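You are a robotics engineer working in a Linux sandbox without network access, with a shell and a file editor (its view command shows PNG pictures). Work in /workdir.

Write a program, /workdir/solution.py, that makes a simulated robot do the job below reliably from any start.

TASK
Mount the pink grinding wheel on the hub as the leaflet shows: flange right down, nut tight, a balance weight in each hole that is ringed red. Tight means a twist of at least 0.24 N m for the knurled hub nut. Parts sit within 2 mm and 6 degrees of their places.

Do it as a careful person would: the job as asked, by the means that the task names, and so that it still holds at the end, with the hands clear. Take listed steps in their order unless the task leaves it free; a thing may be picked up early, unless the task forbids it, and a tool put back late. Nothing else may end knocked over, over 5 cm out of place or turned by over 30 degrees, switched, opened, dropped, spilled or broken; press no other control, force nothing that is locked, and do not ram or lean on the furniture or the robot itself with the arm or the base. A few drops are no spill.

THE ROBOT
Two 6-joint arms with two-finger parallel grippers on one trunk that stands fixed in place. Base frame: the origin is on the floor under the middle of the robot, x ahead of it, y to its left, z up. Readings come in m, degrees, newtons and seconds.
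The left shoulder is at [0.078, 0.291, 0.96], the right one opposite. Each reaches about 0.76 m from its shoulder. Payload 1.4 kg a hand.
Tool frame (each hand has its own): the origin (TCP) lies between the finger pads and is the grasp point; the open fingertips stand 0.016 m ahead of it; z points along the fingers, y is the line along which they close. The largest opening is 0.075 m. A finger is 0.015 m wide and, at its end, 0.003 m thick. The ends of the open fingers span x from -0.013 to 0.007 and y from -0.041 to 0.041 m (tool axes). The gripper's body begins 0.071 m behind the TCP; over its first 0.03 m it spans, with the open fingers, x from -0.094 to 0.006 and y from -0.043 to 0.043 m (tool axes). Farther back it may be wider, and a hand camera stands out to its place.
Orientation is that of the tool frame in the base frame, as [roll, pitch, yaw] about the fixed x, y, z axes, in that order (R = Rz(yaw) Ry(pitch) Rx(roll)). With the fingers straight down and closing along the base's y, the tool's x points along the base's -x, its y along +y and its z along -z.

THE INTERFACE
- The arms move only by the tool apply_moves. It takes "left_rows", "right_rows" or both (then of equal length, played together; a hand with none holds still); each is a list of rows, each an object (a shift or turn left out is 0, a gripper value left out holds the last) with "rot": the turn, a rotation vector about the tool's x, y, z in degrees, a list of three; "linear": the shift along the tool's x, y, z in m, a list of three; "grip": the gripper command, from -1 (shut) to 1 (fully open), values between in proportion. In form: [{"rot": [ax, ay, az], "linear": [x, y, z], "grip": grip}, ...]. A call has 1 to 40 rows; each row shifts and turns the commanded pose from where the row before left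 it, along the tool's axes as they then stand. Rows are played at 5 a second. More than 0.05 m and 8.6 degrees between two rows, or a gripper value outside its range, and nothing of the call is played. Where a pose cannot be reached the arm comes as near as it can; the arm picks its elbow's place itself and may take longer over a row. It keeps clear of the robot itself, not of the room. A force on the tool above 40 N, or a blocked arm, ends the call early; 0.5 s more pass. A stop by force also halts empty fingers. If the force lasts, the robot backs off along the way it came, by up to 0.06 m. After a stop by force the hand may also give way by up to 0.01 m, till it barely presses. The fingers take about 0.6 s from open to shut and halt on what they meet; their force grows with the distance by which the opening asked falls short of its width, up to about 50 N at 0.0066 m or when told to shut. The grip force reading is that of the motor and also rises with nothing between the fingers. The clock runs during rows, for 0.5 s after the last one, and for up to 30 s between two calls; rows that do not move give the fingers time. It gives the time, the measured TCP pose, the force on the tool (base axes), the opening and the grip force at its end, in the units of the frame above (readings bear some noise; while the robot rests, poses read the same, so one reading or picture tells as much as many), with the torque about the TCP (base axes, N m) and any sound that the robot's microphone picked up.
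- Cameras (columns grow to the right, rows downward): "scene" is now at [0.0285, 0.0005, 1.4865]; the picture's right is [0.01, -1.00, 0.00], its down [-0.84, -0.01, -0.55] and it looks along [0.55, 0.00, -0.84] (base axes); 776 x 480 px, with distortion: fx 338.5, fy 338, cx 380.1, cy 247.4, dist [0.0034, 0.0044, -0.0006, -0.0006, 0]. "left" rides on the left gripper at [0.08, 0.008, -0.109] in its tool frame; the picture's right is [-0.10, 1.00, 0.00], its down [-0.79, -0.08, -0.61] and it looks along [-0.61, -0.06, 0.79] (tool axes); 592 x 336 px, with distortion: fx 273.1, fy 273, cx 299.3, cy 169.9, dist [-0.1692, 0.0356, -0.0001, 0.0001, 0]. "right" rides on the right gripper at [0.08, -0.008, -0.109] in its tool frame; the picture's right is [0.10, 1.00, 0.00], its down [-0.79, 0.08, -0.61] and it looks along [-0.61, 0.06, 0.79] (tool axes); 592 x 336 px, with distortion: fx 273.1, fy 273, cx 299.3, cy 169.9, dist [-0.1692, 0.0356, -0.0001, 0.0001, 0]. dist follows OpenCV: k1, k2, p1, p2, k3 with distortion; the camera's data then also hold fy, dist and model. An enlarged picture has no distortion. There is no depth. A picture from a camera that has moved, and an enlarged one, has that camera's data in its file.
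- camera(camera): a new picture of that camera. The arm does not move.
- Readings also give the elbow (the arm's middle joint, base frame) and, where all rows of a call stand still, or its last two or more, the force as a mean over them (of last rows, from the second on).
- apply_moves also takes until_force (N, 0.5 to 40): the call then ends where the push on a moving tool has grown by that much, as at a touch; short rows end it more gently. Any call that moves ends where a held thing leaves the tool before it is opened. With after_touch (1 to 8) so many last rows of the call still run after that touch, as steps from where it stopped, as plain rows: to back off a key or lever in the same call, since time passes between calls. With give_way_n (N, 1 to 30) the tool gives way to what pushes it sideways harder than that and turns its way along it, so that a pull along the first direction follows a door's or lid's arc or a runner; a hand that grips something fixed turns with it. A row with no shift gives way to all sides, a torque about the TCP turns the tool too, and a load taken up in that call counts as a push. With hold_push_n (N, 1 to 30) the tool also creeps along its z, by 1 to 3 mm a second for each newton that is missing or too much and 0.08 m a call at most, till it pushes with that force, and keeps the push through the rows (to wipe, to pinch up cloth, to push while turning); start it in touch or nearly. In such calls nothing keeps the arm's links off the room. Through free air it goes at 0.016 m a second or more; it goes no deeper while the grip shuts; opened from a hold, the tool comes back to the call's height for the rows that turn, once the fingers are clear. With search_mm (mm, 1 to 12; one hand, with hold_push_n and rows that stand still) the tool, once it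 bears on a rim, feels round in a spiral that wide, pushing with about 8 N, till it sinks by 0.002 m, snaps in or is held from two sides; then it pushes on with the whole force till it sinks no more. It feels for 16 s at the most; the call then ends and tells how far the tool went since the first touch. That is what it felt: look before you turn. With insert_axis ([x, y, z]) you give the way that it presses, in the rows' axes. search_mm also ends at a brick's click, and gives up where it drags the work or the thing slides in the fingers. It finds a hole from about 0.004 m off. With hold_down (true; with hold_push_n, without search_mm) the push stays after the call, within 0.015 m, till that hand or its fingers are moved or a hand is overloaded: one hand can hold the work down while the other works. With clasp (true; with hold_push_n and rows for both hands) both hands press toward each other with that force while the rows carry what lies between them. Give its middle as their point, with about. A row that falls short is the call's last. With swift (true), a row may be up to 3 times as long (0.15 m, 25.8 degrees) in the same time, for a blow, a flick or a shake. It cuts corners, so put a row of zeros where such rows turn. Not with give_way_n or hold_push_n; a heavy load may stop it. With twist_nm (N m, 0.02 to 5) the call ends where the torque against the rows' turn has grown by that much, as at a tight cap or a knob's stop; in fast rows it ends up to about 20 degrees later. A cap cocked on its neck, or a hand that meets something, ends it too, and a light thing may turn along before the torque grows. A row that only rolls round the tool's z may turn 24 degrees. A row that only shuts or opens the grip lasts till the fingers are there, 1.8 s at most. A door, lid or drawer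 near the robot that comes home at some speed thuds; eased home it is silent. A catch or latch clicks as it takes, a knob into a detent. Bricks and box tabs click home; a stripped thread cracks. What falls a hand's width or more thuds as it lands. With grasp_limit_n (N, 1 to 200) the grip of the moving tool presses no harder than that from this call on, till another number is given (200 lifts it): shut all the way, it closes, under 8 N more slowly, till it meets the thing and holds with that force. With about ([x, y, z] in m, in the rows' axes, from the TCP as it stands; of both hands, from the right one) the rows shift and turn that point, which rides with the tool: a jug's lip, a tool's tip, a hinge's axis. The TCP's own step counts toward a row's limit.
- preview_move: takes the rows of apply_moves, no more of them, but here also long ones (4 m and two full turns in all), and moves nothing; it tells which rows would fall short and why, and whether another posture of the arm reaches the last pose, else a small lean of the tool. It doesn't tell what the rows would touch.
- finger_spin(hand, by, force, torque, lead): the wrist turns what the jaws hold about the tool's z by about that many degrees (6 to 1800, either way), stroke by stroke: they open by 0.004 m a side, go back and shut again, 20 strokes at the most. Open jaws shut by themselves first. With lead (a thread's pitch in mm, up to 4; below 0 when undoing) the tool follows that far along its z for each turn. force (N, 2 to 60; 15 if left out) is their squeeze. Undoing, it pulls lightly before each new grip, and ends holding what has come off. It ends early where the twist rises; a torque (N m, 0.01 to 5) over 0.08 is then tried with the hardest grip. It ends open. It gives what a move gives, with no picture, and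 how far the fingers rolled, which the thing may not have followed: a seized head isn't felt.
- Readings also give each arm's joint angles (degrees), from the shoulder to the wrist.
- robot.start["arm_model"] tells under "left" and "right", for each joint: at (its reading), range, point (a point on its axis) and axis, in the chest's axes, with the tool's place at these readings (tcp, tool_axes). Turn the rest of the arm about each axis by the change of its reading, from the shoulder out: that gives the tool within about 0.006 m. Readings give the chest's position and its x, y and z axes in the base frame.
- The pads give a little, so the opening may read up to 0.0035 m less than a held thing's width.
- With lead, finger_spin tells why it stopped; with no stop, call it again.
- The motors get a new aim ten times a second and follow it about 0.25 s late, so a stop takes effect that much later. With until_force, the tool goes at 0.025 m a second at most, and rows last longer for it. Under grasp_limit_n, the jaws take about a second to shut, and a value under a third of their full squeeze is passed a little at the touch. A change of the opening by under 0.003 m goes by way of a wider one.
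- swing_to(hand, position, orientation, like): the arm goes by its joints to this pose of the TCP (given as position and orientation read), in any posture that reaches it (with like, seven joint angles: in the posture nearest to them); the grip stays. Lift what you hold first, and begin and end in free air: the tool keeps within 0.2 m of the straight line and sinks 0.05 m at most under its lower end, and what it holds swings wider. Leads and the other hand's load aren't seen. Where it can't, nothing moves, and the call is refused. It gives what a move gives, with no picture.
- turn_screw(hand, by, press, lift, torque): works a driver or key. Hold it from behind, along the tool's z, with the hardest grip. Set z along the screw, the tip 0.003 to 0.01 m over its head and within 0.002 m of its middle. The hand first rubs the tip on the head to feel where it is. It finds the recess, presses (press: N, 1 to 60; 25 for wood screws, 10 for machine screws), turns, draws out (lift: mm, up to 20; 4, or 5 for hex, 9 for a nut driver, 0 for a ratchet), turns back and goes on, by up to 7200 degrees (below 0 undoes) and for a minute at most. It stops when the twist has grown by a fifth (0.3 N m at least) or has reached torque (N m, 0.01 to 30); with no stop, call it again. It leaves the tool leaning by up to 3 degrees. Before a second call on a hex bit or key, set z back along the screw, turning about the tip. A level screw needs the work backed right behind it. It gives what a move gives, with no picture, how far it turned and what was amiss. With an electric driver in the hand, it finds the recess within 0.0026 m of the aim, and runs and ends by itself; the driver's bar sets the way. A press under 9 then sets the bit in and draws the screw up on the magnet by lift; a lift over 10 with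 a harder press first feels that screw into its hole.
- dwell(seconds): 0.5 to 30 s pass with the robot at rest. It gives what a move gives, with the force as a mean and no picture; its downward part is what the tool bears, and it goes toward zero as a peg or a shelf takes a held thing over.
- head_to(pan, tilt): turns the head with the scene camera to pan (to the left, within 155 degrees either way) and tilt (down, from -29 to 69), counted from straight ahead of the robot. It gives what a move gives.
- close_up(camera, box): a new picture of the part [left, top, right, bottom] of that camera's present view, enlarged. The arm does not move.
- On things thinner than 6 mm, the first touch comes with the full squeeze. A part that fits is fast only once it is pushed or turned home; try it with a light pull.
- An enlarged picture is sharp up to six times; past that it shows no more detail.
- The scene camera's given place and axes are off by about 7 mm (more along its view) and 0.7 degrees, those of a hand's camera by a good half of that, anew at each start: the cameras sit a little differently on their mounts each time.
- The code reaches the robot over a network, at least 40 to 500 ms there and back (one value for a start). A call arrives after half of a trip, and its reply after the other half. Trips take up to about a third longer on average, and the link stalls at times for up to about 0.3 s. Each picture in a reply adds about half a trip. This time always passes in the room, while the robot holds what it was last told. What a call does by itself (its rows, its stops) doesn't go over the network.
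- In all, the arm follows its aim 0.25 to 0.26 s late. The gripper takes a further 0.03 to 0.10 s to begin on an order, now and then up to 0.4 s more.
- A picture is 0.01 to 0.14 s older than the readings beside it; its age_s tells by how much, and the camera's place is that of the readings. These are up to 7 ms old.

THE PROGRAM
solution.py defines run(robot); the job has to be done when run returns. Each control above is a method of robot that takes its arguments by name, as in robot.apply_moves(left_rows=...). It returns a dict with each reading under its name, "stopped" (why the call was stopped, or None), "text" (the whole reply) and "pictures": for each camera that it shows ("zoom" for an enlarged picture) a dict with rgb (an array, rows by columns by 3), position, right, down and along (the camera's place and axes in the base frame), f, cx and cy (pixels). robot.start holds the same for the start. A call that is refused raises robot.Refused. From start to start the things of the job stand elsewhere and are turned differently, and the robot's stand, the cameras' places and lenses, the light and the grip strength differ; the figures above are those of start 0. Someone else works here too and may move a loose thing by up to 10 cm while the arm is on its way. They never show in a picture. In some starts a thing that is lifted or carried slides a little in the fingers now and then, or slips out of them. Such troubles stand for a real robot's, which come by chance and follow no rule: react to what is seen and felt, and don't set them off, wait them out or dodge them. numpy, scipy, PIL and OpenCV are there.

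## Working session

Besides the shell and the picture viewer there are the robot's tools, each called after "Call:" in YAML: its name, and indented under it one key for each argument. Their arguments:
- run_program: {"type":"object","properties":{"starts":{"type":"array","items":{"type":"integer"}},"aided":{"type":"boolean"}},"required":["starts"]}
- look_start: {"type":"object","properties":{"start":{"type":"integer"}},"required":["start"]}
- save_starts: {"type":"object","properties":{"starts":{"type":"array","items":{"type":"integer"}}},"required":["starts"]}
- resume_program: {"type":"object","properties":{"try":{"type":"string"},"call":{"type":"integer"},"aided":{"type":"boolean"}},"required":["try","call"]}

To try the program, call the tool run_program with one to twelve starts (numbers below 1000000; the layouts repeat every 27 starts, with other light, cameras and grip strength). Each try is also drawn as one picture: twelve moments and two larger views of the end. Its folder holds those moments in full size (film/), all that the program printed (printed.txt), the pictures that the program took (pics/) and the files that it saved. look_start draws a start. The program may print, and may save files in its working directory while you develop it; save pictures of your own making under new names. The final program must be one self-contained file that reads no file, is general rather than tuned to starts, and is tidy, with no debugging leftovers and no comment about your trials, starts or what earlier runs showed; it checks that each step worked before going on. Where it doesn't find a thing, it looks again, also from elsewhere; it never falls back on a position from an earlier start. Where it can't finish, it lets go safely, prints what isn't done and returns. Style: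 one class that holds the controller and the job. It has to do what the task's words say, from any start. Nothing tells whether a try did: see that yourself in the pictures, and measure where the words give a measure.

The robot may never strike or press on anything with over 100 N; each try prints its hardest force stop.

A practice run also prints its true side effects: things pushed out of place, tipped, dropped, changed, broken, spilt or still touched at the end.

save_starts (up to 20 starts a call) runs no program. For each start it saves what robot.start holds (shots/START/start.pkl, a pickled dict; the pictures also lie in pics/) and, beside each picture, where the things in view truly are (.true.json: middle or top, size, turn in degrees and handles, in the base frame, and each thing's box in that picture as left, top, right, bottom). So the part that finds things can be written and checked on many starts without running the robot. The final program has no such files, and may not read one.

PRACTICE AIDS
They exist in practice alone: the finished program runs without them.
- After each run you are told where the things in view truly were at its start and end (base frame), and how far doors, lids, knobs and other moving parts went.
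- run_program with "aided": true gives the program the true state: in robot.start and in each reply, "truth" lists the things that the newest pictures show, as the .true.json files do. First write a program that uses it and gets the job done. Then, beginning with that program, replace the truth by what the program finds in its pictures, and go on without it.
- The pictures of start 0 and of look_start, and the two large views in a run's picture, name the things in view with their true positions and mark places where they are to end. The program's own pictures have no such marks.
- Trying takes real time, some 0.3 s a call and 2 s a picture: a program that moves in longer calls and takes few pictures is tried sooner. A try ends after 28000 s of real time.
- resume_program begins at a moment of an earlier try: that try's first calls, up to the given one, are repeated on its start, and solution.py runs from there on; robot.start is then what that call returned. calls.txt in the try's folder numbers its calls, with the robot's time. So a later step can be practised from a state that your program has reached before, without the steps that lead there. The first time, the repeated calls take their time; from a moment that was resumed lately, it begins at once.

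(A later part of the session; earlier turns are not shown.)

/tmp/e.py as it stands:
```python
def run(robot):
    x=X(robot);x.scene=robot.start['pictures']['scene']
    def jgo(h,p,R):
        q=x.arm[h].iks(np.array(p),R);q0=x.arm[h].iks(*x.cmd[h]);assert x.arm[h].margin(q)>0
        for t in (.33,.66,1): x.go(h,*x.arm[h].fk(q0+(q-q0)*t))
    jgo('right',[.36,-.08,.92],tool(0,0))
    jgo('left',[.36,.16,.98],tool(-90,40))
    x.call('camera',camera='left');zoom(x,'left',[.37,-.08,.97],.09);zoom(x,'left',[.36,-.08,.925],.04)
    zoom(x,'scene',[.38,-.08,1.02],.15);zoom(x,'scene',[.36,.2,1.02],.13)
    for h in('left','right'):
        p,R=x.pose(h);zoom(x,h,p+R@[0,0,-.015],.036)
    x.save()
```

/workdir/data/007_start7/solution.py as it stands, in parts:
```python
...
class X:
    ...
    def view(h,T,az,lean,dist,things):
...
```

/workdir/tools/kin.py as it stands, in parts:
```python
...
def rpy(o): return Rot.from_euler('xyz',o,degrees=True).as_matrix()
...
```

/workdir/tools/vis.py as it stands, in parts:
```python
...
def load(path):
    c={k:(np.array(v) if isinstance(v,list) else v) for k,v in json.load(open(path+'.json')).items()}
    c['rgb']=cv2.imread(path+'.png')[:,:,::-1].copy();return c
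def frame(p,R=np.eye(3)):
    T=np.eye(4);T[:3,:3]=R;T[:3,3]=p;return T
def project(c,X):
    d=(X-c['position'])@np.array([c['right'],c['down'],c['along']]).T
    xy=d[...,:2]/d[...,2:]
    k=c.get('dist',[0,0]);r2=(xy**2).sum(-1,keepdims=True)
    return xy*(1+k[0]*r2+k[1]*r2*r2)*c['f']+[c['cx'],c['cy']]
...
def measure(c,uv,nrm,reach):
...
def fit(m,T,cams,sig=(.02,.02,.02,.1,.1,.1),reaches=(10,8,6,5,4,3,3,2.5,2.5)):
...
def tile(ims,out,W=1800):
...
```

View /workdir/pics/a.png

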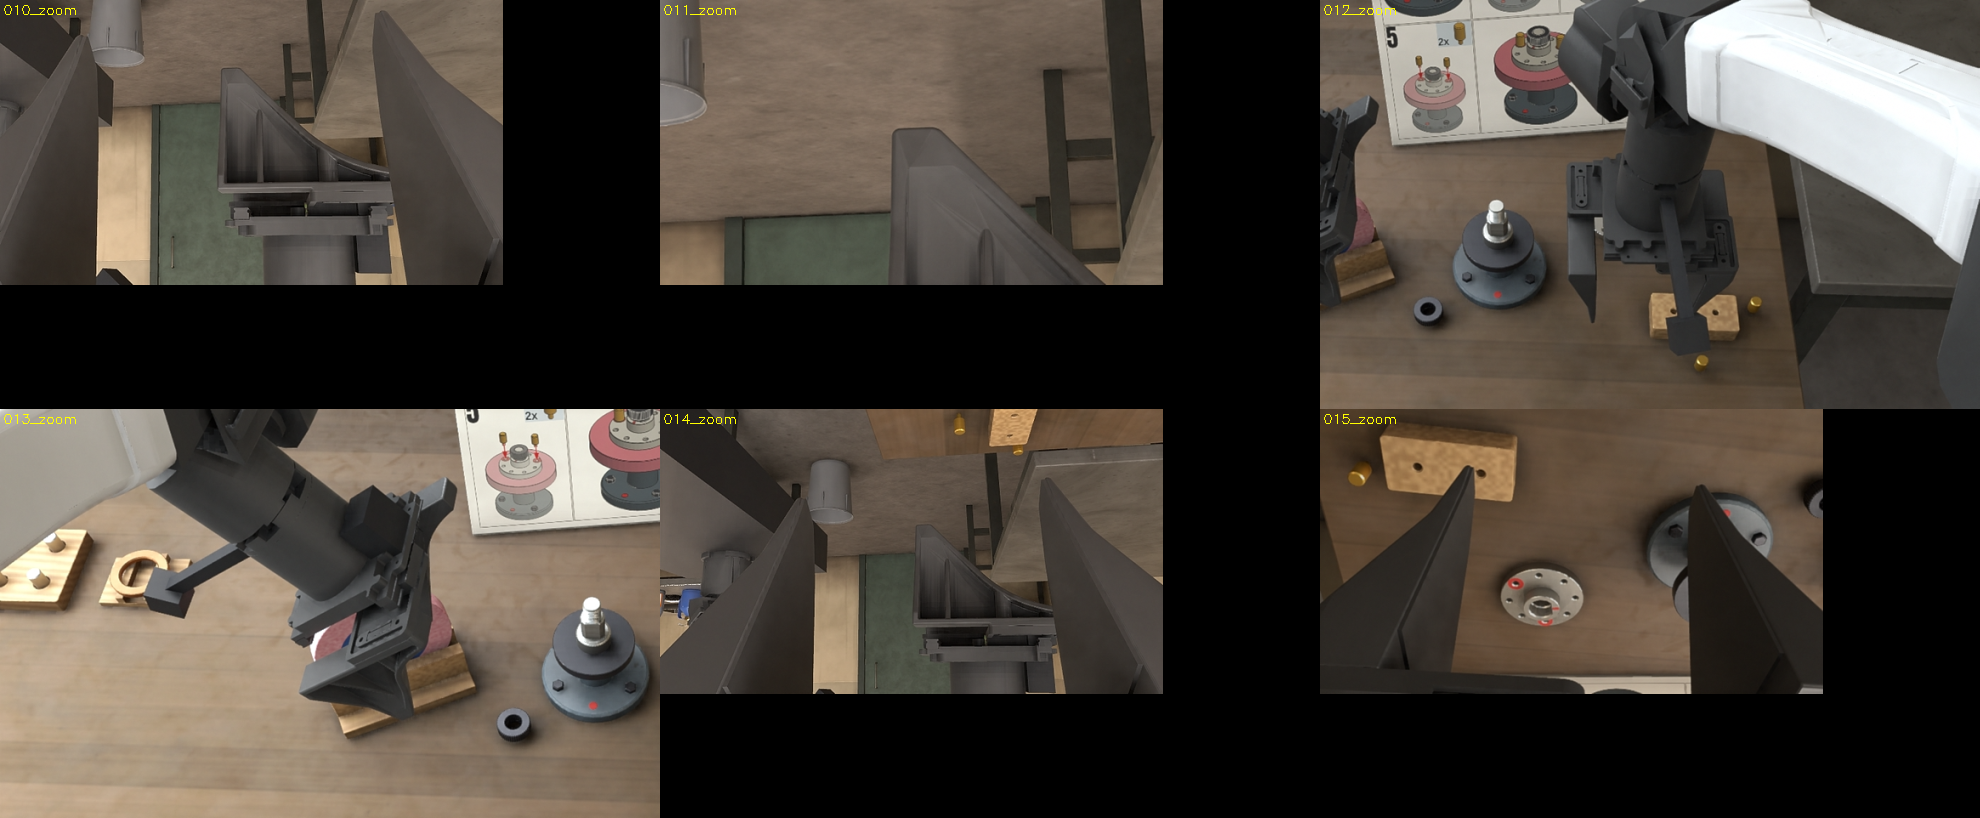

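```bash
cd /workdir; cat > /tmp/t.py <<'E'
import sys,pickle;sys.path.insert(0,'tools')
from vis import *
from kin import rpy
views=[]
for s in range(27):
    st=pickle.load(open(f'shots/{s}/start.pkl','rb'))
    for h in('left','right'):
        c=dict(st['pictures'][h]);T=frame(st[h+'_position'],rpy(st[h+'_orientation']));views.append([c,T,T.copy(),st[h+'_grip_width']*1000])
        if s<3: print(h,T[:3,:3].T@(c['position']-T[:3,3])*1000,(T[:3,:3].T@np.c_[c['right'],c['down'],c['along']]).T.ravel()*100,c['f'],c['cx'],c['cy'],c['dist'],c['rgb'].shape,st['pictures']['scene']['f'],st['pictures']['scene']['dist'])
print(np.array([v[0]['f'] for v in views[::2]]),{v[0]['model'] for v in views})
st,log=pickle.load(open('data/009_start7/log.pkl','rb'));e=[l[2] for l in log if 't' in l[2]][-1]
for n,h in(('014','left'),('015','right')):
    T=frame(e[h+'_position'],rpy(e[h+'_orientation']));views.append([load(f'data/009_start7/pics/{n}_zoom'),T,T.copy(),75.])
ZI=[14,5,-5,-20,-35];ZO=[14,4,-6,-25,-50]
def pts(p,w):
    P=[];D=[]
    for s in(-1,1):
        inner=[(p[i],s*w/2,z) for i,z in enumerate(ZI)];outer=[(4,s*(w/2+p[5+i]),z) for i,z in enumerate(ZO)]
        tip=[(4,s*(w/2+.3),p[10]),(4,s*(w/2+2),p[10])]
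        for L in(inner,outer,tip):
            for a,b in zip(np.array(L[:-1]),np.array(L[1:])):
                for t in np.linspace(.1,.9,5): P.append(a+(b-a)*t);D.append((b-a)/np.linalg.norm(b-a))
    return np.array(P)/1000,np.array(D)
p=np.array([-6,-13,-21,-33,-48,3,5.5,8,16,26,16.])
for reach in(8,8,8,6,6,6,4,4,4,3,3,2,2,2):
    n=11;N=np.zeros((n+6*len(views),)*2);g=np.zeros(len(N));N[:n,:n]+=np.eye(n)/4
    for k,(c,T,T0,w) in enumerate(views):
        P,D=pts(p,w);X=P@T[:3,:3].T+T[:3,3];uv=project(c,X);t=project(c,X+1e-5*D@T[:3,:3].T)-uv;nn=t[:,::-1]*[1,-1];nn/=np.linalg.norm(nn,axis=1)[:,None]
        G=np.stack([((project(c,X+1e-6*e)-uv)*nn).sum(1)*1e6 for e in np.eye(3)],1);off,ww=measure(c,uv,nn,reach*(2 if k>53 else 1))
        A=np.c_[np.stack([((pts(p+e,w)[0]-P)*(G@T[:3,:3])).sum(1) for e in np.eye(n)],1),G,np.cross(X-c['position'],G)]
        ww=ww/(1+(off/reach*2)**2)**2/(reach/2)**2;ix=np.r_[:n,n+6*k:n+6*k+6]
        N[np.ix_(ix,ix)]+=A.T@(A*ww[:,None]);g[ix]+=A.T@(ww*off)
        Dl=T@np.linalg.inv(T0);e=np.r_[Dl[:3,:3]@c['position']+Dl[:3,3]-c['position'],Rot.from_matrix(Dl[:3,:3]).as_rotvec()];L=1/np.array([.003]*3+[.005]*3)**2
        N[ix[n:],ix[n:]]+=L;g[ix[n:]]-=L*e;c['e']=e
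    d=np.linalg.solve(N,g);p+=d[:n]
    for k,v in enumerate(views):
        e=d[n+6*k:n+6*k+6];R=Rot.from_rotvec(e[3:]).as_matrix();o=v[0]['position'];v[1]=frame(o+e[:3]-R@o,R)@v[1]
print(p);E=np.array([v[0]['e'] for v in views])*([1000]*3+[57.3]*3);print(E[:54].mean(0),E[:54].std(0),E[14:16],np.abs(E).max(0))
ims=[]
for c,T,T0,w in views[-2:]+views[:2]:
    P,D=pts(p,w);im=cv2.resize((255*(c['rgb'][:,:,::-1]/255.)**.6).astype(np.uint8),None,fx=1.5,fy=1.5)
    for u in project(c,P@T[:3,:3].T+T[:3,3]): cv2.circle(im,tuple(np.round((u+.5)*1.5*16-8).astype(int)),16,(0,255,0),-1,cv2.LINE_AA,4)
    ims.append(im)
tile(ims,'pics/a.png')
E
python3 /tmp/t.py
```

```text
left [  81.06    6.57 -110.85] [ -9.74  99.52  -0.01 -78.59  -7.7  -61.36 -61.06  -5.97  78.97] 273.1 299.3 169.9 [-0.17  0.04 -0.    0.    0.  ] (336, 592, 3) 338.5 [ 0.  0. -0. -0.  0.]
right [  79.7    -8.91 -109.75] [  9.75  99.53   0.01 -78.6    7.7  -61.34 -61.05   5.97  78.98] 273.1 299.3 169.9 [-0.17  0.04 -0.    0.    0.  ] (336, 592, 3) 338.5 [ 0.  0. -0. -0.  0.]
left [  81.7     8.31 -110.85] [ -9.6   99.54  -0.15 -78.64  -7.67 -61.3  -61.02  -5.77  79.02] 273.1 299.3 169.9 [-0.17  0.04 -0.    0.    0.  ] (336, 592, 3) 343.3 [ 0.  0. -0. -0.  0.]
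right [  80.72   -8.29 -109.49] [  9.91  99.51   0.04 -78.55   7.84 -61.39 -61.09   6.05  78.94] 273.1 299.3 169.9 [-0.17  0.04 -0.    0.    0.  ] (336, 592, 3) 343.3 [ 0.  0. -0. -0.  0.]
left [  80.71    9.32 -111.09] [ -9.72  99.53   0.08 -78.63  -7.64 -61.32 -61.02  -6.04  78.99] 273.1 299.3 169.9 [-0.17  0.04 -0.    0.    0.  ] (336, 592, 3) 396.8 [ 0.  0. -0. -0.  0.]
right [  81.06   -7.84 -109.68] [  9.8   99.51   0.11 -78.6    7.8  -61.33 -61.05   5.92  78.99] 273.1 299.3 169.9 [-0.17  0.04 -0.    0.    0.  ] (336, 592, 3) 396.8 [ 0.  0. -0. -0.  0.]
[273.1 273.1 273.1 273.1 273.1 273.1 273.1 273.1 273.1 273.1 273.1 273.1 273.1 273.1 273.1 273.1 273.1 273.1 273.1 273.1 273.1 273.1 273.1 273.1 273.1 273.1 273.1] {'radial'}
[ -9.42 -17.77 -24.53 -34.02 -44.27   3.23   5.12   6.57  13.67  24.25  16.85]
[-2.04 -0.23  1.44 -0.    0.02 -0.02] [2.82 1.84 4.23 0.15 0.13 0.11] [[ 2.64  2.32  3.01  0.3  -0.01 -0.04]
 [-2.51  1.36  2.27  0.08  0.03  0.  ]] [7.08 3.96 8.98 0.34 0.32 0.3 ]
```

View /workdir/pics/a.png

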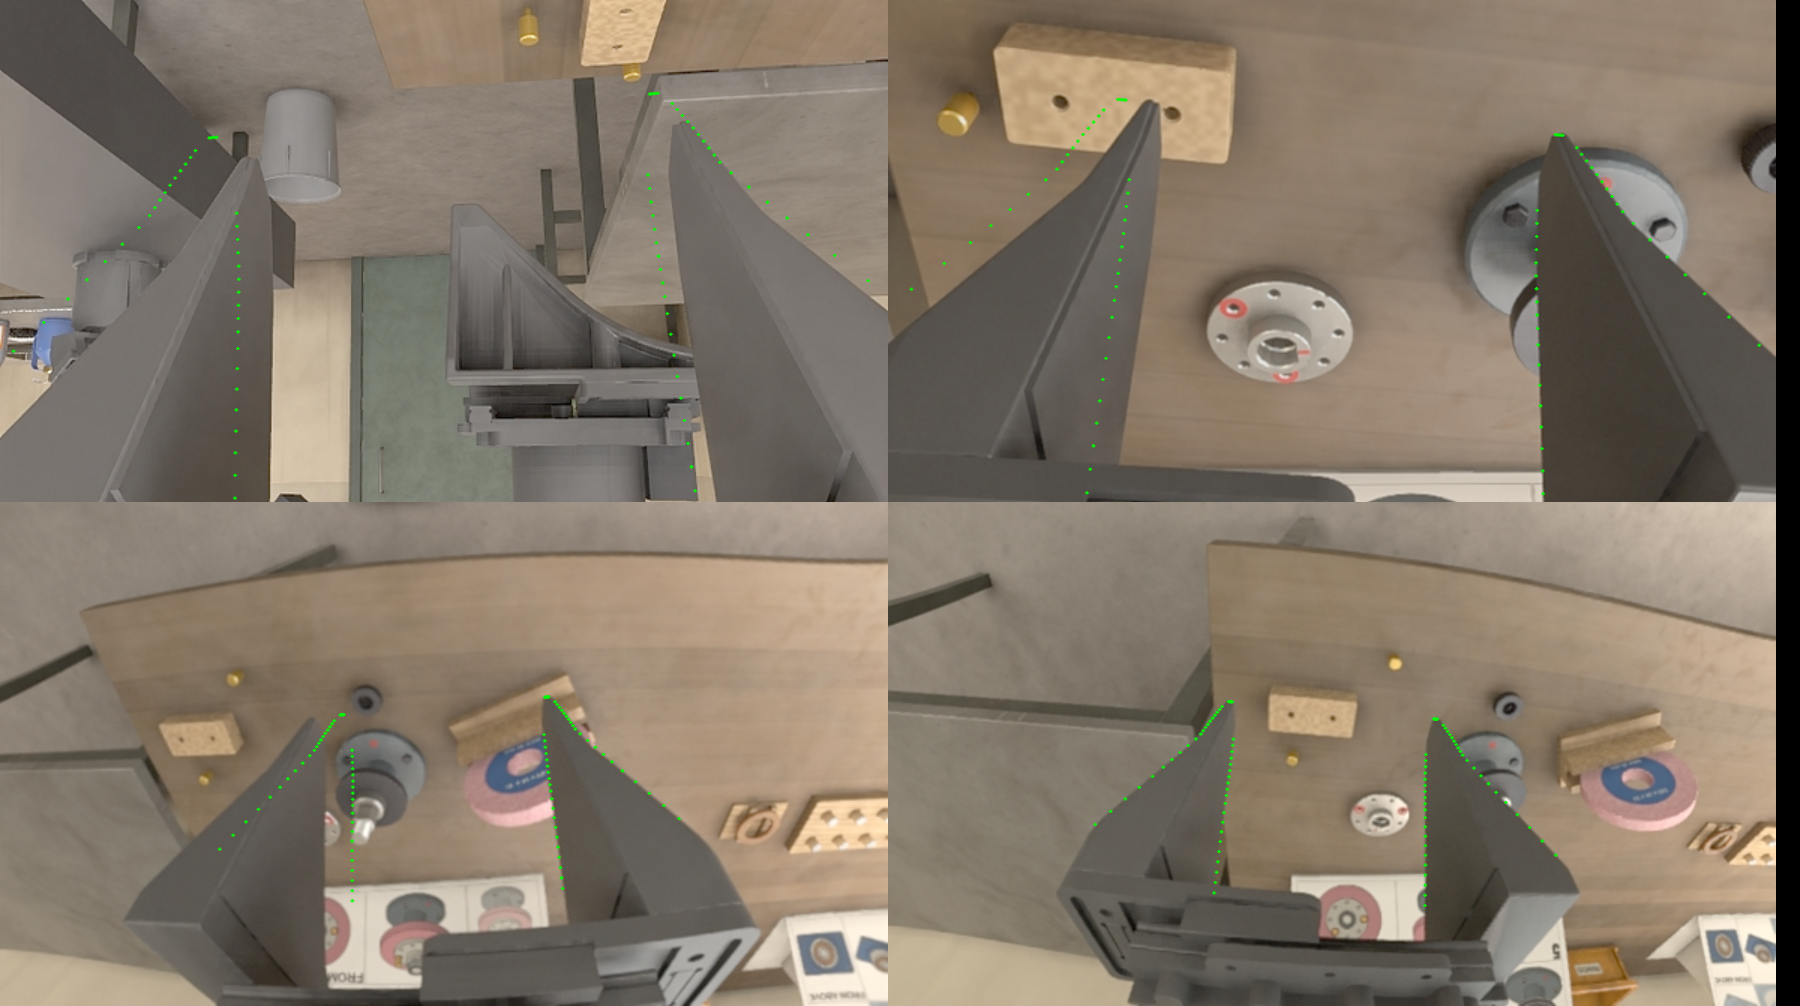

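```bash
cd /workdir; mkdir -p src
cat > src/a_geom.py <<'E'
"""Mounts the grinding wheel, flange, nut and balance weights on the hub.

Parts are located by fitting their outlines to enlarged pictures. The scene camera
gives the common frame; each look with a hand camera tells how far that arm truly is
from its readings. Lengths are in metres, except in the shape tables (millimetres).
"""
import cv2
import numpy as np
from numpy.linalg import inv, norm
from scipy.spatial.transform import Rotation


# ---------------------------------------------------------------- frames

def shift(x=0.0, y=0.0, z=0.0):
    pose = np.eye(4)
    pose[:3, 3] = x, y, z
    return pose


def turn(axis, degrees):
    """Turn about 'x', 'y' or 'z'; an array of angles gives an array of poses."""
    angle = np.radians(degrees)
    i, j = {'x': (1, 2), 'y': (2, 0), 'z': (0, 1)}[axis]
    pose = np.tile(np.eye(4), np.shape(angle) + (1, 1))
    pose[..., i, i] = pose[..., j, j] = np.cos(angle)
    pose[..., j, i], pose[..., i, j] = np.sin(angle), -np.sin(angle)
    return pose


def carry(pose, points):
    """Points given in a frame, as seen from that frame's parent."""
    return np.asarray(points) @ pose[:3, :3].T + pose[:3, 3]


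def gap(start, end):
    """Shift and rotation vector (parent axes) that take one pose to another."""
    rotation = Rotation.from_matrix(end[:3, :3] @ start[:3, :3].T)
    return np.r_[end[:3, 3] - start[:3, 3], rotation.as_rotvec()]


def moved(pose, step):
    """The pose after a shift and a turn about its own origin, as given by gap."""
    result = shift(*(pose[:3, 3] + step[:3]))
    result[:3, :3] = Rotation.from_rotvec(step[3:]).as_matrix() @ pose[:3, :3]
    return result


def tilt(pose):
    return np.degrees(np.arccos(np.clip(pose[2, 2], -1, 1)))


def heading(pose):
    return np.degrees(np.arctan2(pose[1, 0] - pose[0, 1], pose[0, 0] + pose[1, 1]))


def upright(pose):
    return shift(*pose[:3, 3]) @ turn('z', heading(pose))


def belief(millimetres, degrees, axes=np.eye(4)):
    """Information matrix of a pose known to these spreads along the given axes."""
    spread = np.r_[np.ones(3) * millimetres / 1000, np.radians(np.ones(3) * degrees)]
    basis = np.kron(np.eye(2), axes[:3, :3])
    return basis @ np.diag(spread ** -2.0) @ basis.T


# ---------------------------------------------------------------- shapes
# solids: (bore radius, [(radius, z), ...]) bodies of revolution
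# rings:  (radius, z, x, y) circular edges
# sides:  (radius, z from, z to) cylinder walls, seen as two straight edges
# lines:  straight edges through the listed corners

def shape(solids=(), rings=(), sides=(), lines=()):
    return dict(solids=list(solids), rings=[(*ring, 0, 0)[:4] for ring in rings],
                sides=list(sides), lines=list(lines))


def stacked(lower, upper, height):
    return shape(
        lower['solids'] + [(bore, [(r, z + height) for r, z in profile])
                           for bore, profile in upper['solids']],
        lower['rings'] + [(r, z + height, x, y) for r, z, x, y in upper['rings']],
        lower['sides'] + [(r, a + height, b + height) for r, a, b in upper['sides']])


FLANGE_HOLES = [(30.5 * np.cos(a), 30.5 * np.sin(a)) for a in np.radians(range(0, 360, 45))]
SHAPES = dict(
    hub=shape(
        [(0, [(52, 0), (52, 10.5), (50.5, 12), (18, 12.01), (18, 53.99), (38, 54), (38, 62),
              (15.7, 62.01), (15.7, 75.2), (13.7, 77), (9.5, 77.01), (9.5, 99), (8, 99.01),
              (8, 116.3), (7, 117.3)])],
        [(52, 0), (52, 10.5), (18, 12.1), (38, 53.9), (38, 62), (15.7, 62.1), (15.7, 75.2),
         (7, 117.3), (4, 12.4, 40, 0)],
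        [(52, 0, 10), (18, 12, 54), (38, 54, 62), (15.7, 62, 75), (8, 100, 116)]),
    wheel=shape(
        [(17, [(62.5, -8), (62.5, 8)])],
        [(r, side * z) for r, z in ((62.5, 8.01), (40.1, 8.05), (17.1, 8.05)) for side in (-1, 1)],
        [(62.5, -8, 8)]),
    flange=shape(
        [(10.3, [(38, 0.6), (38, 9.4), (37.4, 10), (16.5, 10.01), (16.5, 21.4), (15.9, 22)])],
        [(38, 0.6), (38, 9.45), (16.5, 10.4), (15.9, 22.05)]
        + [(3.4, 10.1, x, y) for x, y in FLANGE_HOLES],
        [(38, 0.6, 9.4), (16.5, 10.4, 21.4)]),
    nut=shape(
        [(8.4, [(11, 0), (11, 3.49), (15.1, 3.5), (15.1, 16)])],
        [(15.1, 3.5), (15.1, 16), (8.5, 16.05)],
        [(15.3, 3.5, 16)]),
    weight=shape(
        [(0, [(2.45, 0), (2.45, 6.99), (5.6, 7), (6, 7.45), (6, 22), (5, 23)])],
        [(2.45, 0.1), (6, 7.45), (6, 21.95), (5, 23)],
        [(2.45, 0, 7), (6, 7.5, 22)]),
)
FINGER_SLANT = [(-9.4, 14), (-17.8, 5), (-24.5, -5), (-34, -20), (-44.3, -35)]    # x, z
FINGER_BACK = [(3.2, 14), (5.1, 4), (6.6, -6), (13.7, -25), (24.2, -50)]    # thickness, z
FINGER_END = 16.5


def finger_shape(opening):
    lines, half = [], opening * 500
    for side in (-1, 1):
        lines += [[(x, side * half, z) for x, z in FINGER_SLANT],
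                  [(4, side * (half + t), z) for t, z in FINGER_BACK],
                  [(4, side * (half + t), FINGER_END) for t in (0.3, 1.1, 2)]]
    return shape(lines=lines)


E
cat > src/b_vision.py <<'E'
# ---------------------------------------------------------------- pictures
# A view is a picture's dict with 'pose' (right, down, along, position) added.

def project(view, points):
    local = (points - view['pose'][:3, 3]) @ view['pose'][:3, :3]
    flat = local[..., :2] / np.maximum(local[..., 2:], 0.01)
    k1, k2 = view.get('dist', (0, 0))[:2]
    r2 = (flat ** 2).sum(-1, keepdims=True)
    return flat * (1 + k1 * r2 + k2 * r2 ** 2) * view['f'] + (view['cx'], view['cy'])


def on_level(view, pixels, height):
    """Where the rays through pixels of an undistorted view meet a level plane."""
    flat = (np.asarray(pixels, float) - (view['cx'], view['cy'])) / view['f']
    rays = np.concatenate([flat, np.ones_like(flat[..., :1])], -1) @ view['pose'][:3, :3].T
    return view['pose'][:3, 3] + rays * (height - view['pose'][2, 3]) / rays[..., 2:]


def sample(image, pixels):
    grid = pixels.reshape(len(pixels), -1, 2).astype(np.float32)
    values = cv2.remap(image, grid[..., 0], grid[..., 1], cv2.INTER_LINEAR,
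                       borderMode=cv2.BORDER_REPLICATE)
    return values.reshape(pixels.shape[:-1] + image.shape[2:])


def visible(view, points, bodies):
    """Which points neither the fingers nor any (shape, pose) of bodies hide."""
    rays = view['pose'][:3, 3] - points
    rays /= norm(rays, axis=1, keepdims=True)
    probes = points[:, None] + rays[:, None] * np.geomspace(0.0005, 0.13, 44)[:, None]
    hidden = np.zeros(len(points), bool)
    for body, pose in bodies:
        local = carry(inv(pose), probes) * 1000
        radius = np.hypot(local[..., 0], local[..., 1])
        for bore, profile in body['solids']:
            outer, heights = np.transpose(profile)
            inside = radius < np.interp(local[..., 2], heights, outer, 0, 0) - 0.03
            hidden |= (inside & (radius >= bore)).any(1)
    if 'fingers' in view:
        hidden |= sample(view['fingers'], project(view, points)) > 0
    return ~hidden


def outline(view, body, pose, others=()):
    """Points on a shape's visible edges, their pixels and the edges' normals there."""
    eye = carry(inv(pose), view['pose'][:3, 3]) * 1000
    density = view['f'] / norm(eye) / 5
    points, tangents, lines = [], [], list(body['lines'])
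    for r, z, x, y in body['rings']:
        a = np.linspace(0, 2 * np.pi, int(np.clip(2 * np.pi * r * density, 10, 140)), False)
        points.append(np.c_[x + r * np.cos(a), y + r * np.sin(a), z + 0 * a])
        tangents.append(np.c_[-np.sin(a), np.cos(a), 0 * a])
    for r, low, high in body['sides']:
        for side in (-1, 1):
            a = np.arctan2(eye[1], eye[0]) + side * np.arccos(r / max(r, norm(eye[:2])))
            lines.append([(r * np.cos(a), r * np.sin(a), z) for z in (low, high)])
    for corners in map(np.array, lines):
        for a, b in zip(corners, corners[1:]):
            count = int(np.clip(norm(b - a) * density, 2, 30))
            points.append(np.linspace(a, b, count + 2)[1:-1])
            tangents.append(np.tile((b - a) / norm(b - a), (count, 1)))
    points = carry(pose, np.vstack(points) / 1000)
    shown = visible(view, points, [(body, pose), *others])
    points, tangents = points[shown], np.vstack(tangents)[shown] @ pose[:3, :3].T
    pixels = project(view, points)
    normals = (project(view, points + 1e-5 * tangents) - pixels)[:, ::-1] * (1, -1)
    return points, pixels, normals / (norm(normals, axis=1, keepdims=True) + 1e-12)


def toned(rgb):
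    return cv2.GaussianBlur(16 * np.sqrt(rgb.astype(np.float32) + 8), (0, 0), 0.7)


def edge_offsets(view, pixels, normals, reach):
    """Distance along each normal to the likeliest edge, and that edge's weight."""
    if 'toned' not in view:
        view['toned'] = toned(view['rgb'])
    steps = np.arange(-reach - 1, reach + 1.1, 0.5)
    across = pixels[:, None] + normals[:, None] * steps[:, None]
    along = (normals[:, ::-1] * (1, -1))[:, None]
    colour = sum(sample(view['toned'], across + along * d) for d in (-2, 0, 2)) / 3
    slope = norm(colour[:, 2:] - colour[:, :-2], axis=2)
    before, here, after, steps = slope[:, :-2], slope[:, 1:-1], slope[:, 2:], steps[2:-2]
    peaks = (here > before) & (here >= after) & (here > 2.5)
    best = (peaks * np.sqrt(here) * np.exp(-(steps / reach) ** 2)).argmax(1)
    at = np.arange(len(pixels)), best
    fine = 0.25 * (before - after)[at] / np.minimum((before + after - 2 * here)[at], -1e-6)
    return np.where(peaks[at], steps[best] + fine, 0), peaks[at] * np.minimum(here[at] / 10, 1)


def edge_equations(view, body, pose, others, reach):
    points, pixels, normals = outline(view, body, pose, others)
    height, width = view['rgb'].shape[:2]
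    inside = ((pixels > 2) & (pixels < (width - 3, height - 3))).all(1)
    points, pixels, normals = points[inside], pixels[inside], normals[inside]
    if not len(points):
        return np.zeros((0, 6)), np.zeros(0), np.zeros(0)
    pull = np.stack([((project(view, points + step) - pixels) * normals).sum(1) * 1e6
                     for step in np.eye(3) * 1e-6], 1)
    return (np.c_[pull, np.cross(points - pose[:3, 3], pull)],
            *edge_offsets(view, pixels, normals, reach))


def refine(views, body, pose, expected, prior, others=(), reaches=(9, 7, 5, 4, 3, 2.5, 2.5)):
    """Fits a shape to the edges near it: pose, share of matched edge, information."""
    for reach in reaches:
        parts = [edge_equations(view, body, pose, others, reach) for view in views]
        rows, offsets, weights = map(np.concatenate, zip(*parts))
        step = np.zeros(6)
        for spread in reach * np.array([0.5, 0.5, 0.25, 0.25, 0.25]):
            trust = weights / (1 + ((offsets - rows @ step) / spread) ** 2) ** 2 / spread
            information = rows.T @ (rows * trust[:, None])
            step = np.linalg.solve(information + prior,
                                   rows.T @ (trust * offsets) + prior @ gap(pose, expected))
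        pose = moved(pose, step)
    matched = np.sqrt(weights) @ (np.abs(offsets - rows @ step) < 0.9)
    return pose, matched / (len(weights) + 10), information


def edge_maps(view):
    """At half size, how clearly an edge faces each of twelve directions."""
    if 'edges' not in view:
        image = toned(cv2.resize(view['rgb'], None, fx=0.5, fy=0.5, interpolation=cv2.INTER_AREA))
        dx, dy = cv2.Sobel(image, -1, 1, 0) / 8, cv2.Sobel(image, -1, 0, 1) / 8
        power = (dx ** 2 + dy ** 2).sum(2) + 1e-6
        shares = [((dx * np.cos(a) + dy * np.sin(a)) ** 2).sum(2) / power
                  for a in np.arange(12, dtype=np.float32) * np.float32(np.pi / 12)]
        view['edges'] = [cv2.GaussianBlur(share ** 4 * power / (power + 12), (0, 0), 1)
                         for share in shares]
    return view['edges']


def slide(view, body, pose, span, others=()):
    """Best matches of a shape shifted across and along the view by up to span."""
    eye, axes = view['pose'][:3, 3], view['pose'][:3, :3]
    depth = (pose[:3, 3] - eye) @ axes[:, 2]
    half = int(np.clip(span * view['f'] / depth / 2, 2, 110))
    maps = [np.pad(edges, half, constant_values=0.15) for edges in edge_maps(view)]
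    size, found = np.array(view['edges'][0].shape[::-1]), []
    count = min(int(span / depth / 0.03), 4)
    for scale in 1 + 0.03 * np.arange(-count, count + 1):
        trial = shift(*(pose[:3, 3] - eye) * (scale - 1)) @ pose
        points, pixels, normals = outline(view, body, trial, others)
        cells = np.round(pixels / 2 - 0.25).astype(int)
        inside = ((cells >= 0) & (cells < size)).all(1)
        if inside.sum() < 8:
            continue
        bins = np.round(np.arctan2(normals[:, 1], normals[:, 0]) / np.pi * 12).astype(int) % 12
        score = sum(maps[k][v:v + 2 * half + 1, u:u + 2 * half + 1]
                    for (u, v), k in zip(cells[inside], bins[inside])) / inside.sum()
        v, u = np.unravel_index(score.argmax(), score.shape)
        metres = 2 * (points[inside].mean(0) - eye) @ axes[:, 2] / view['f']
        found.append((score.max(), shift(*axes[:, :2] @ (u - half, v - half) * metres) @ trial))
    return found


def locate(views, body, guesses, span, prior, others=()):
    """Searches around each guess, then refines the best matches; as refine."""
    found = [(score, pose, guess) for guess in guesses
             for score, pose in slide(views[0], body, guess, span, others)]
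    found = sorted(found, key=lambda match: -match[0])[:3] or [(0, guesses[0], guesses[0])]
    return max((refine(views, body, pose, guess, prior, others) for _, pose, guess in found),
               key=lambda fit: fit[1])


E
cat > /tmp/t.py <<'E'
import sys,pickle,json;sys.path.insert(0,'tools')
from vis import load,tile
from kin import rpy
exec(open('src/a_geom.py').read()+open('src/b_vision.py').read())
def fr(p,R): T=shift(*p);T[:3,:3]=R;return T
def tv(c,T): c=dict(c);c['pose']=inv(T)@fr(c['position'],np.c_[c['right'],c['down'],c['along']]);return c
views=[]
for s in range(27):
    st=pickle.load(open(f'shots/{s}/start.pkl','rb'))
    for h in('left','right'): views.append([tv(st['pictures'][h],fr(st[h+'_position'],rpy(st[h+'_orientation'])))])
st,log=pickle.load(open('data/009_start7/log.pkl','rb'));e=[l[2] for l in log if 't' in l[2]][-1]
for n,h in(('014','left'),('015','right')): views.append([tv(load(f'data/009_start7/pics/{n}_zoom'),fr(e[h+'_position'],rpy(e[h+'_orientation'])))])
ZI=[14,5,-5,-20,-35];ZO=[14,4,-6,-25,-50]
def pts(p,w=75):
    P=[];D=[]
    for s in(-1,1):
        inner=[(p[i],s*w/2,z) for i,z in enumerate(ZI)];outer=[(4,s*(w/2+p[5+i]),z) for i,z in enumerate(ZO)]
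        tip=[(4,s*(w/2+.3),p[10]),(4,s*(w/2+2),p[10])]
        for L in(inner,outer,tip):
            for a,b in zip(np.array(L[:-1]),np.array(L[1:])):
                for t in np.linspace(.1,.9,5): P.append(a+(b-a)*t);D.append((b-a)/np.linalg.norm(b-a))
    return np.array(P)/1000,np.array(D)
p=np.r_[[a for a,b in FINGER_SLANT],[a for a,b in FINGER_BACK],FINGER_END]
for rnd in range(2):
  FINGER_SLANT=list(zip(p[:5],ZI));FINGER_BACK=list(zip(p[5:10],ZO));FINGER_END=p[10];Q=[]
  for v in views:
    T,q,_=locate([v[0]],finger_shape(.075),[np.eye(4)],.02,belief(5,.4));v[1:]=[T];Q.append(q)
  print(np.array(Q))
  for reach in(4,3,3,2,2,2):
    n=11;N=np.zeros((n+6*len(views),)*2);g=np.zeros(len(N));N[:n,:n]+=np.eye(n)/4
    for k,(c,T) in enumerate(views):
        P,D=pts(p);X=carry(T,P);uv=project(c,X);t=project(c,X+1e-5*D@T[:3,:3].T)-uv;nn=t[:,::-1]*[1,-1];nn/=np.linalg.norm(nn,axis=1)[:,None]
        G=np.stack([((project(c,X+1e-6*e)-uv)*nn).sum(1)*1e6 for e in np.eye(3)],1);off,ww=edge_offsets(c,uv,nn,reach*(2 if k>53 else 1))
        A=np.c_[np.stack([((pts(p+e)[0]-P)*(G@T[:3,:3])).sum(1) for e in np.eye(n)],1),G,np.cross(X-T[:3,3],G)]
        ww=ww/(1+(off/reach*3)**2)**2/(reach/3)**2;ix=np.r_[:n,n+6*k:n+6*k+6]
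        N[np.ix_(ix,ix)]+=A.T@(A*ww[:,None]);g[ix]+=A.T@(ww*off)
        e=gap(np.eye(4),T);L=1/np.array([.004]*3+[.005]*3)**2
        N[ix[n:],ix[n:]]+=L;g[ix[n:]]-=L*e;c['e']=e
    d=np.linalg.solve(N,g);p+=d[:n]
    for k,v in enumerate(views): v[1]=moved(v[1],d[n+6*k:n+6*k+6])
  print(p);E=np.array([v[0]['e'] for v in views])*([1000]*3+[57.3]*3);print(E[:54].mean(0),E[:54].std(0),E[14:16],E[-2:],np.abs(E).max(0))
ims=[]
for c,T in views[-2:]:
    P,D=pts(p);im=cv2.resize((255*(c['rgb'][:,:,::-1]/255.)**.6).astype(np.uint8),None,fx=1.5,fy=1.5)
    for u in project(c,carry(T,P)): cv2.circle(im,tuple(np.round((u+.5)*1.5*16-8).astype(int)),16,(0,255,0),-1,cv2.LINE_AA,4)
    ims.append(im)
tile(ims,'pics/a.png')
E
time python3 /tmp/t.py
```

```text
[0.76 0.77 0.81 0.71 0.9  0.83 0.84 0.86 0.78 0.85 0.87 0.82 0.84 0.67 0.9  0.69 0.83 0.84 0.82 0.87 0.8  0.85 0.87 0.85 0.86 0.85 0.89 0.82 0.86 0.82 0.8  0.83 0.77
 0.84 0.82 0.81 0.8  0.73 0.87 0.81 0.85 0.73 0.88 0.82 0.8  0.75 0.86 0.86 0.82 0.84 0.86 0.79 0.89 0.78 0.81 0.76]
[-12.2  -20.18 -26.5  -36.14 -46.61   2.91   4.74   6.28  13.59  24.21  17.45]
[ 4.11 -0.63 -4.86  0.   -0.    0.02] [3.9  2.54 4.62 0.18 0.19 0.13] [[-1.62  2.85 -5.01 -0.31  0.07  0.03]
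 [-1.87  4.59  4.2   0.05 -0.01  0.01]] [[-3.98  4.59 -2.9  -0.58 -0.02  0.45]
 [-2.43  4.56  4.46 -0.05 -0.04 -0.11]] [12.91  7.14 14.91  0.58  0.45  0.45]
[0.8  0.76 0.83 0.75 0.89 0.83 0.85 0.88 0.8  0.83 0.88 0.83 0.86 0.69 0.9  0.72 0.84 0.84 0.85 0.86 0.85 0.86 0.87 0.82 0.86 0.86 0.87 0.79 0.87 0.81 0.8  0.84 0.81
 0.83 0.86 0.82 0.79 0.76 0.88 0.79 0.84 0.73 0.86 0.82 0.77 0.77 0.87 0.86 0.82 0.82 0.84 0.8  0.89 0.76 0.83 0.8 ]
[-12.47 -20.36 -26.66 -36.32 -46.83   2.97   4.8    6.35  13.74  24.36  17.77]
[ 4.09 -0.63 -5.23  0.   -0.    0.02] [3.9  2.54 4.61 0.18 0.19 0.13] [[-1.64  2.85 -5.38 -0.3   0.08  0.04]
 [-1.88  4.6   3.83  0.05 -0.    0.01]] [[-3.99  4.56 -3.23 -0.62  0.01  0.4 ]
 [-2.46  4.55  4.13 -0.03 -0.04 -0.11]] [12.9   7.14 15.27  0.62  0.44  0.4 ]
real	0m12.866s
user	0m12.054s
sys	0m0.412s
```

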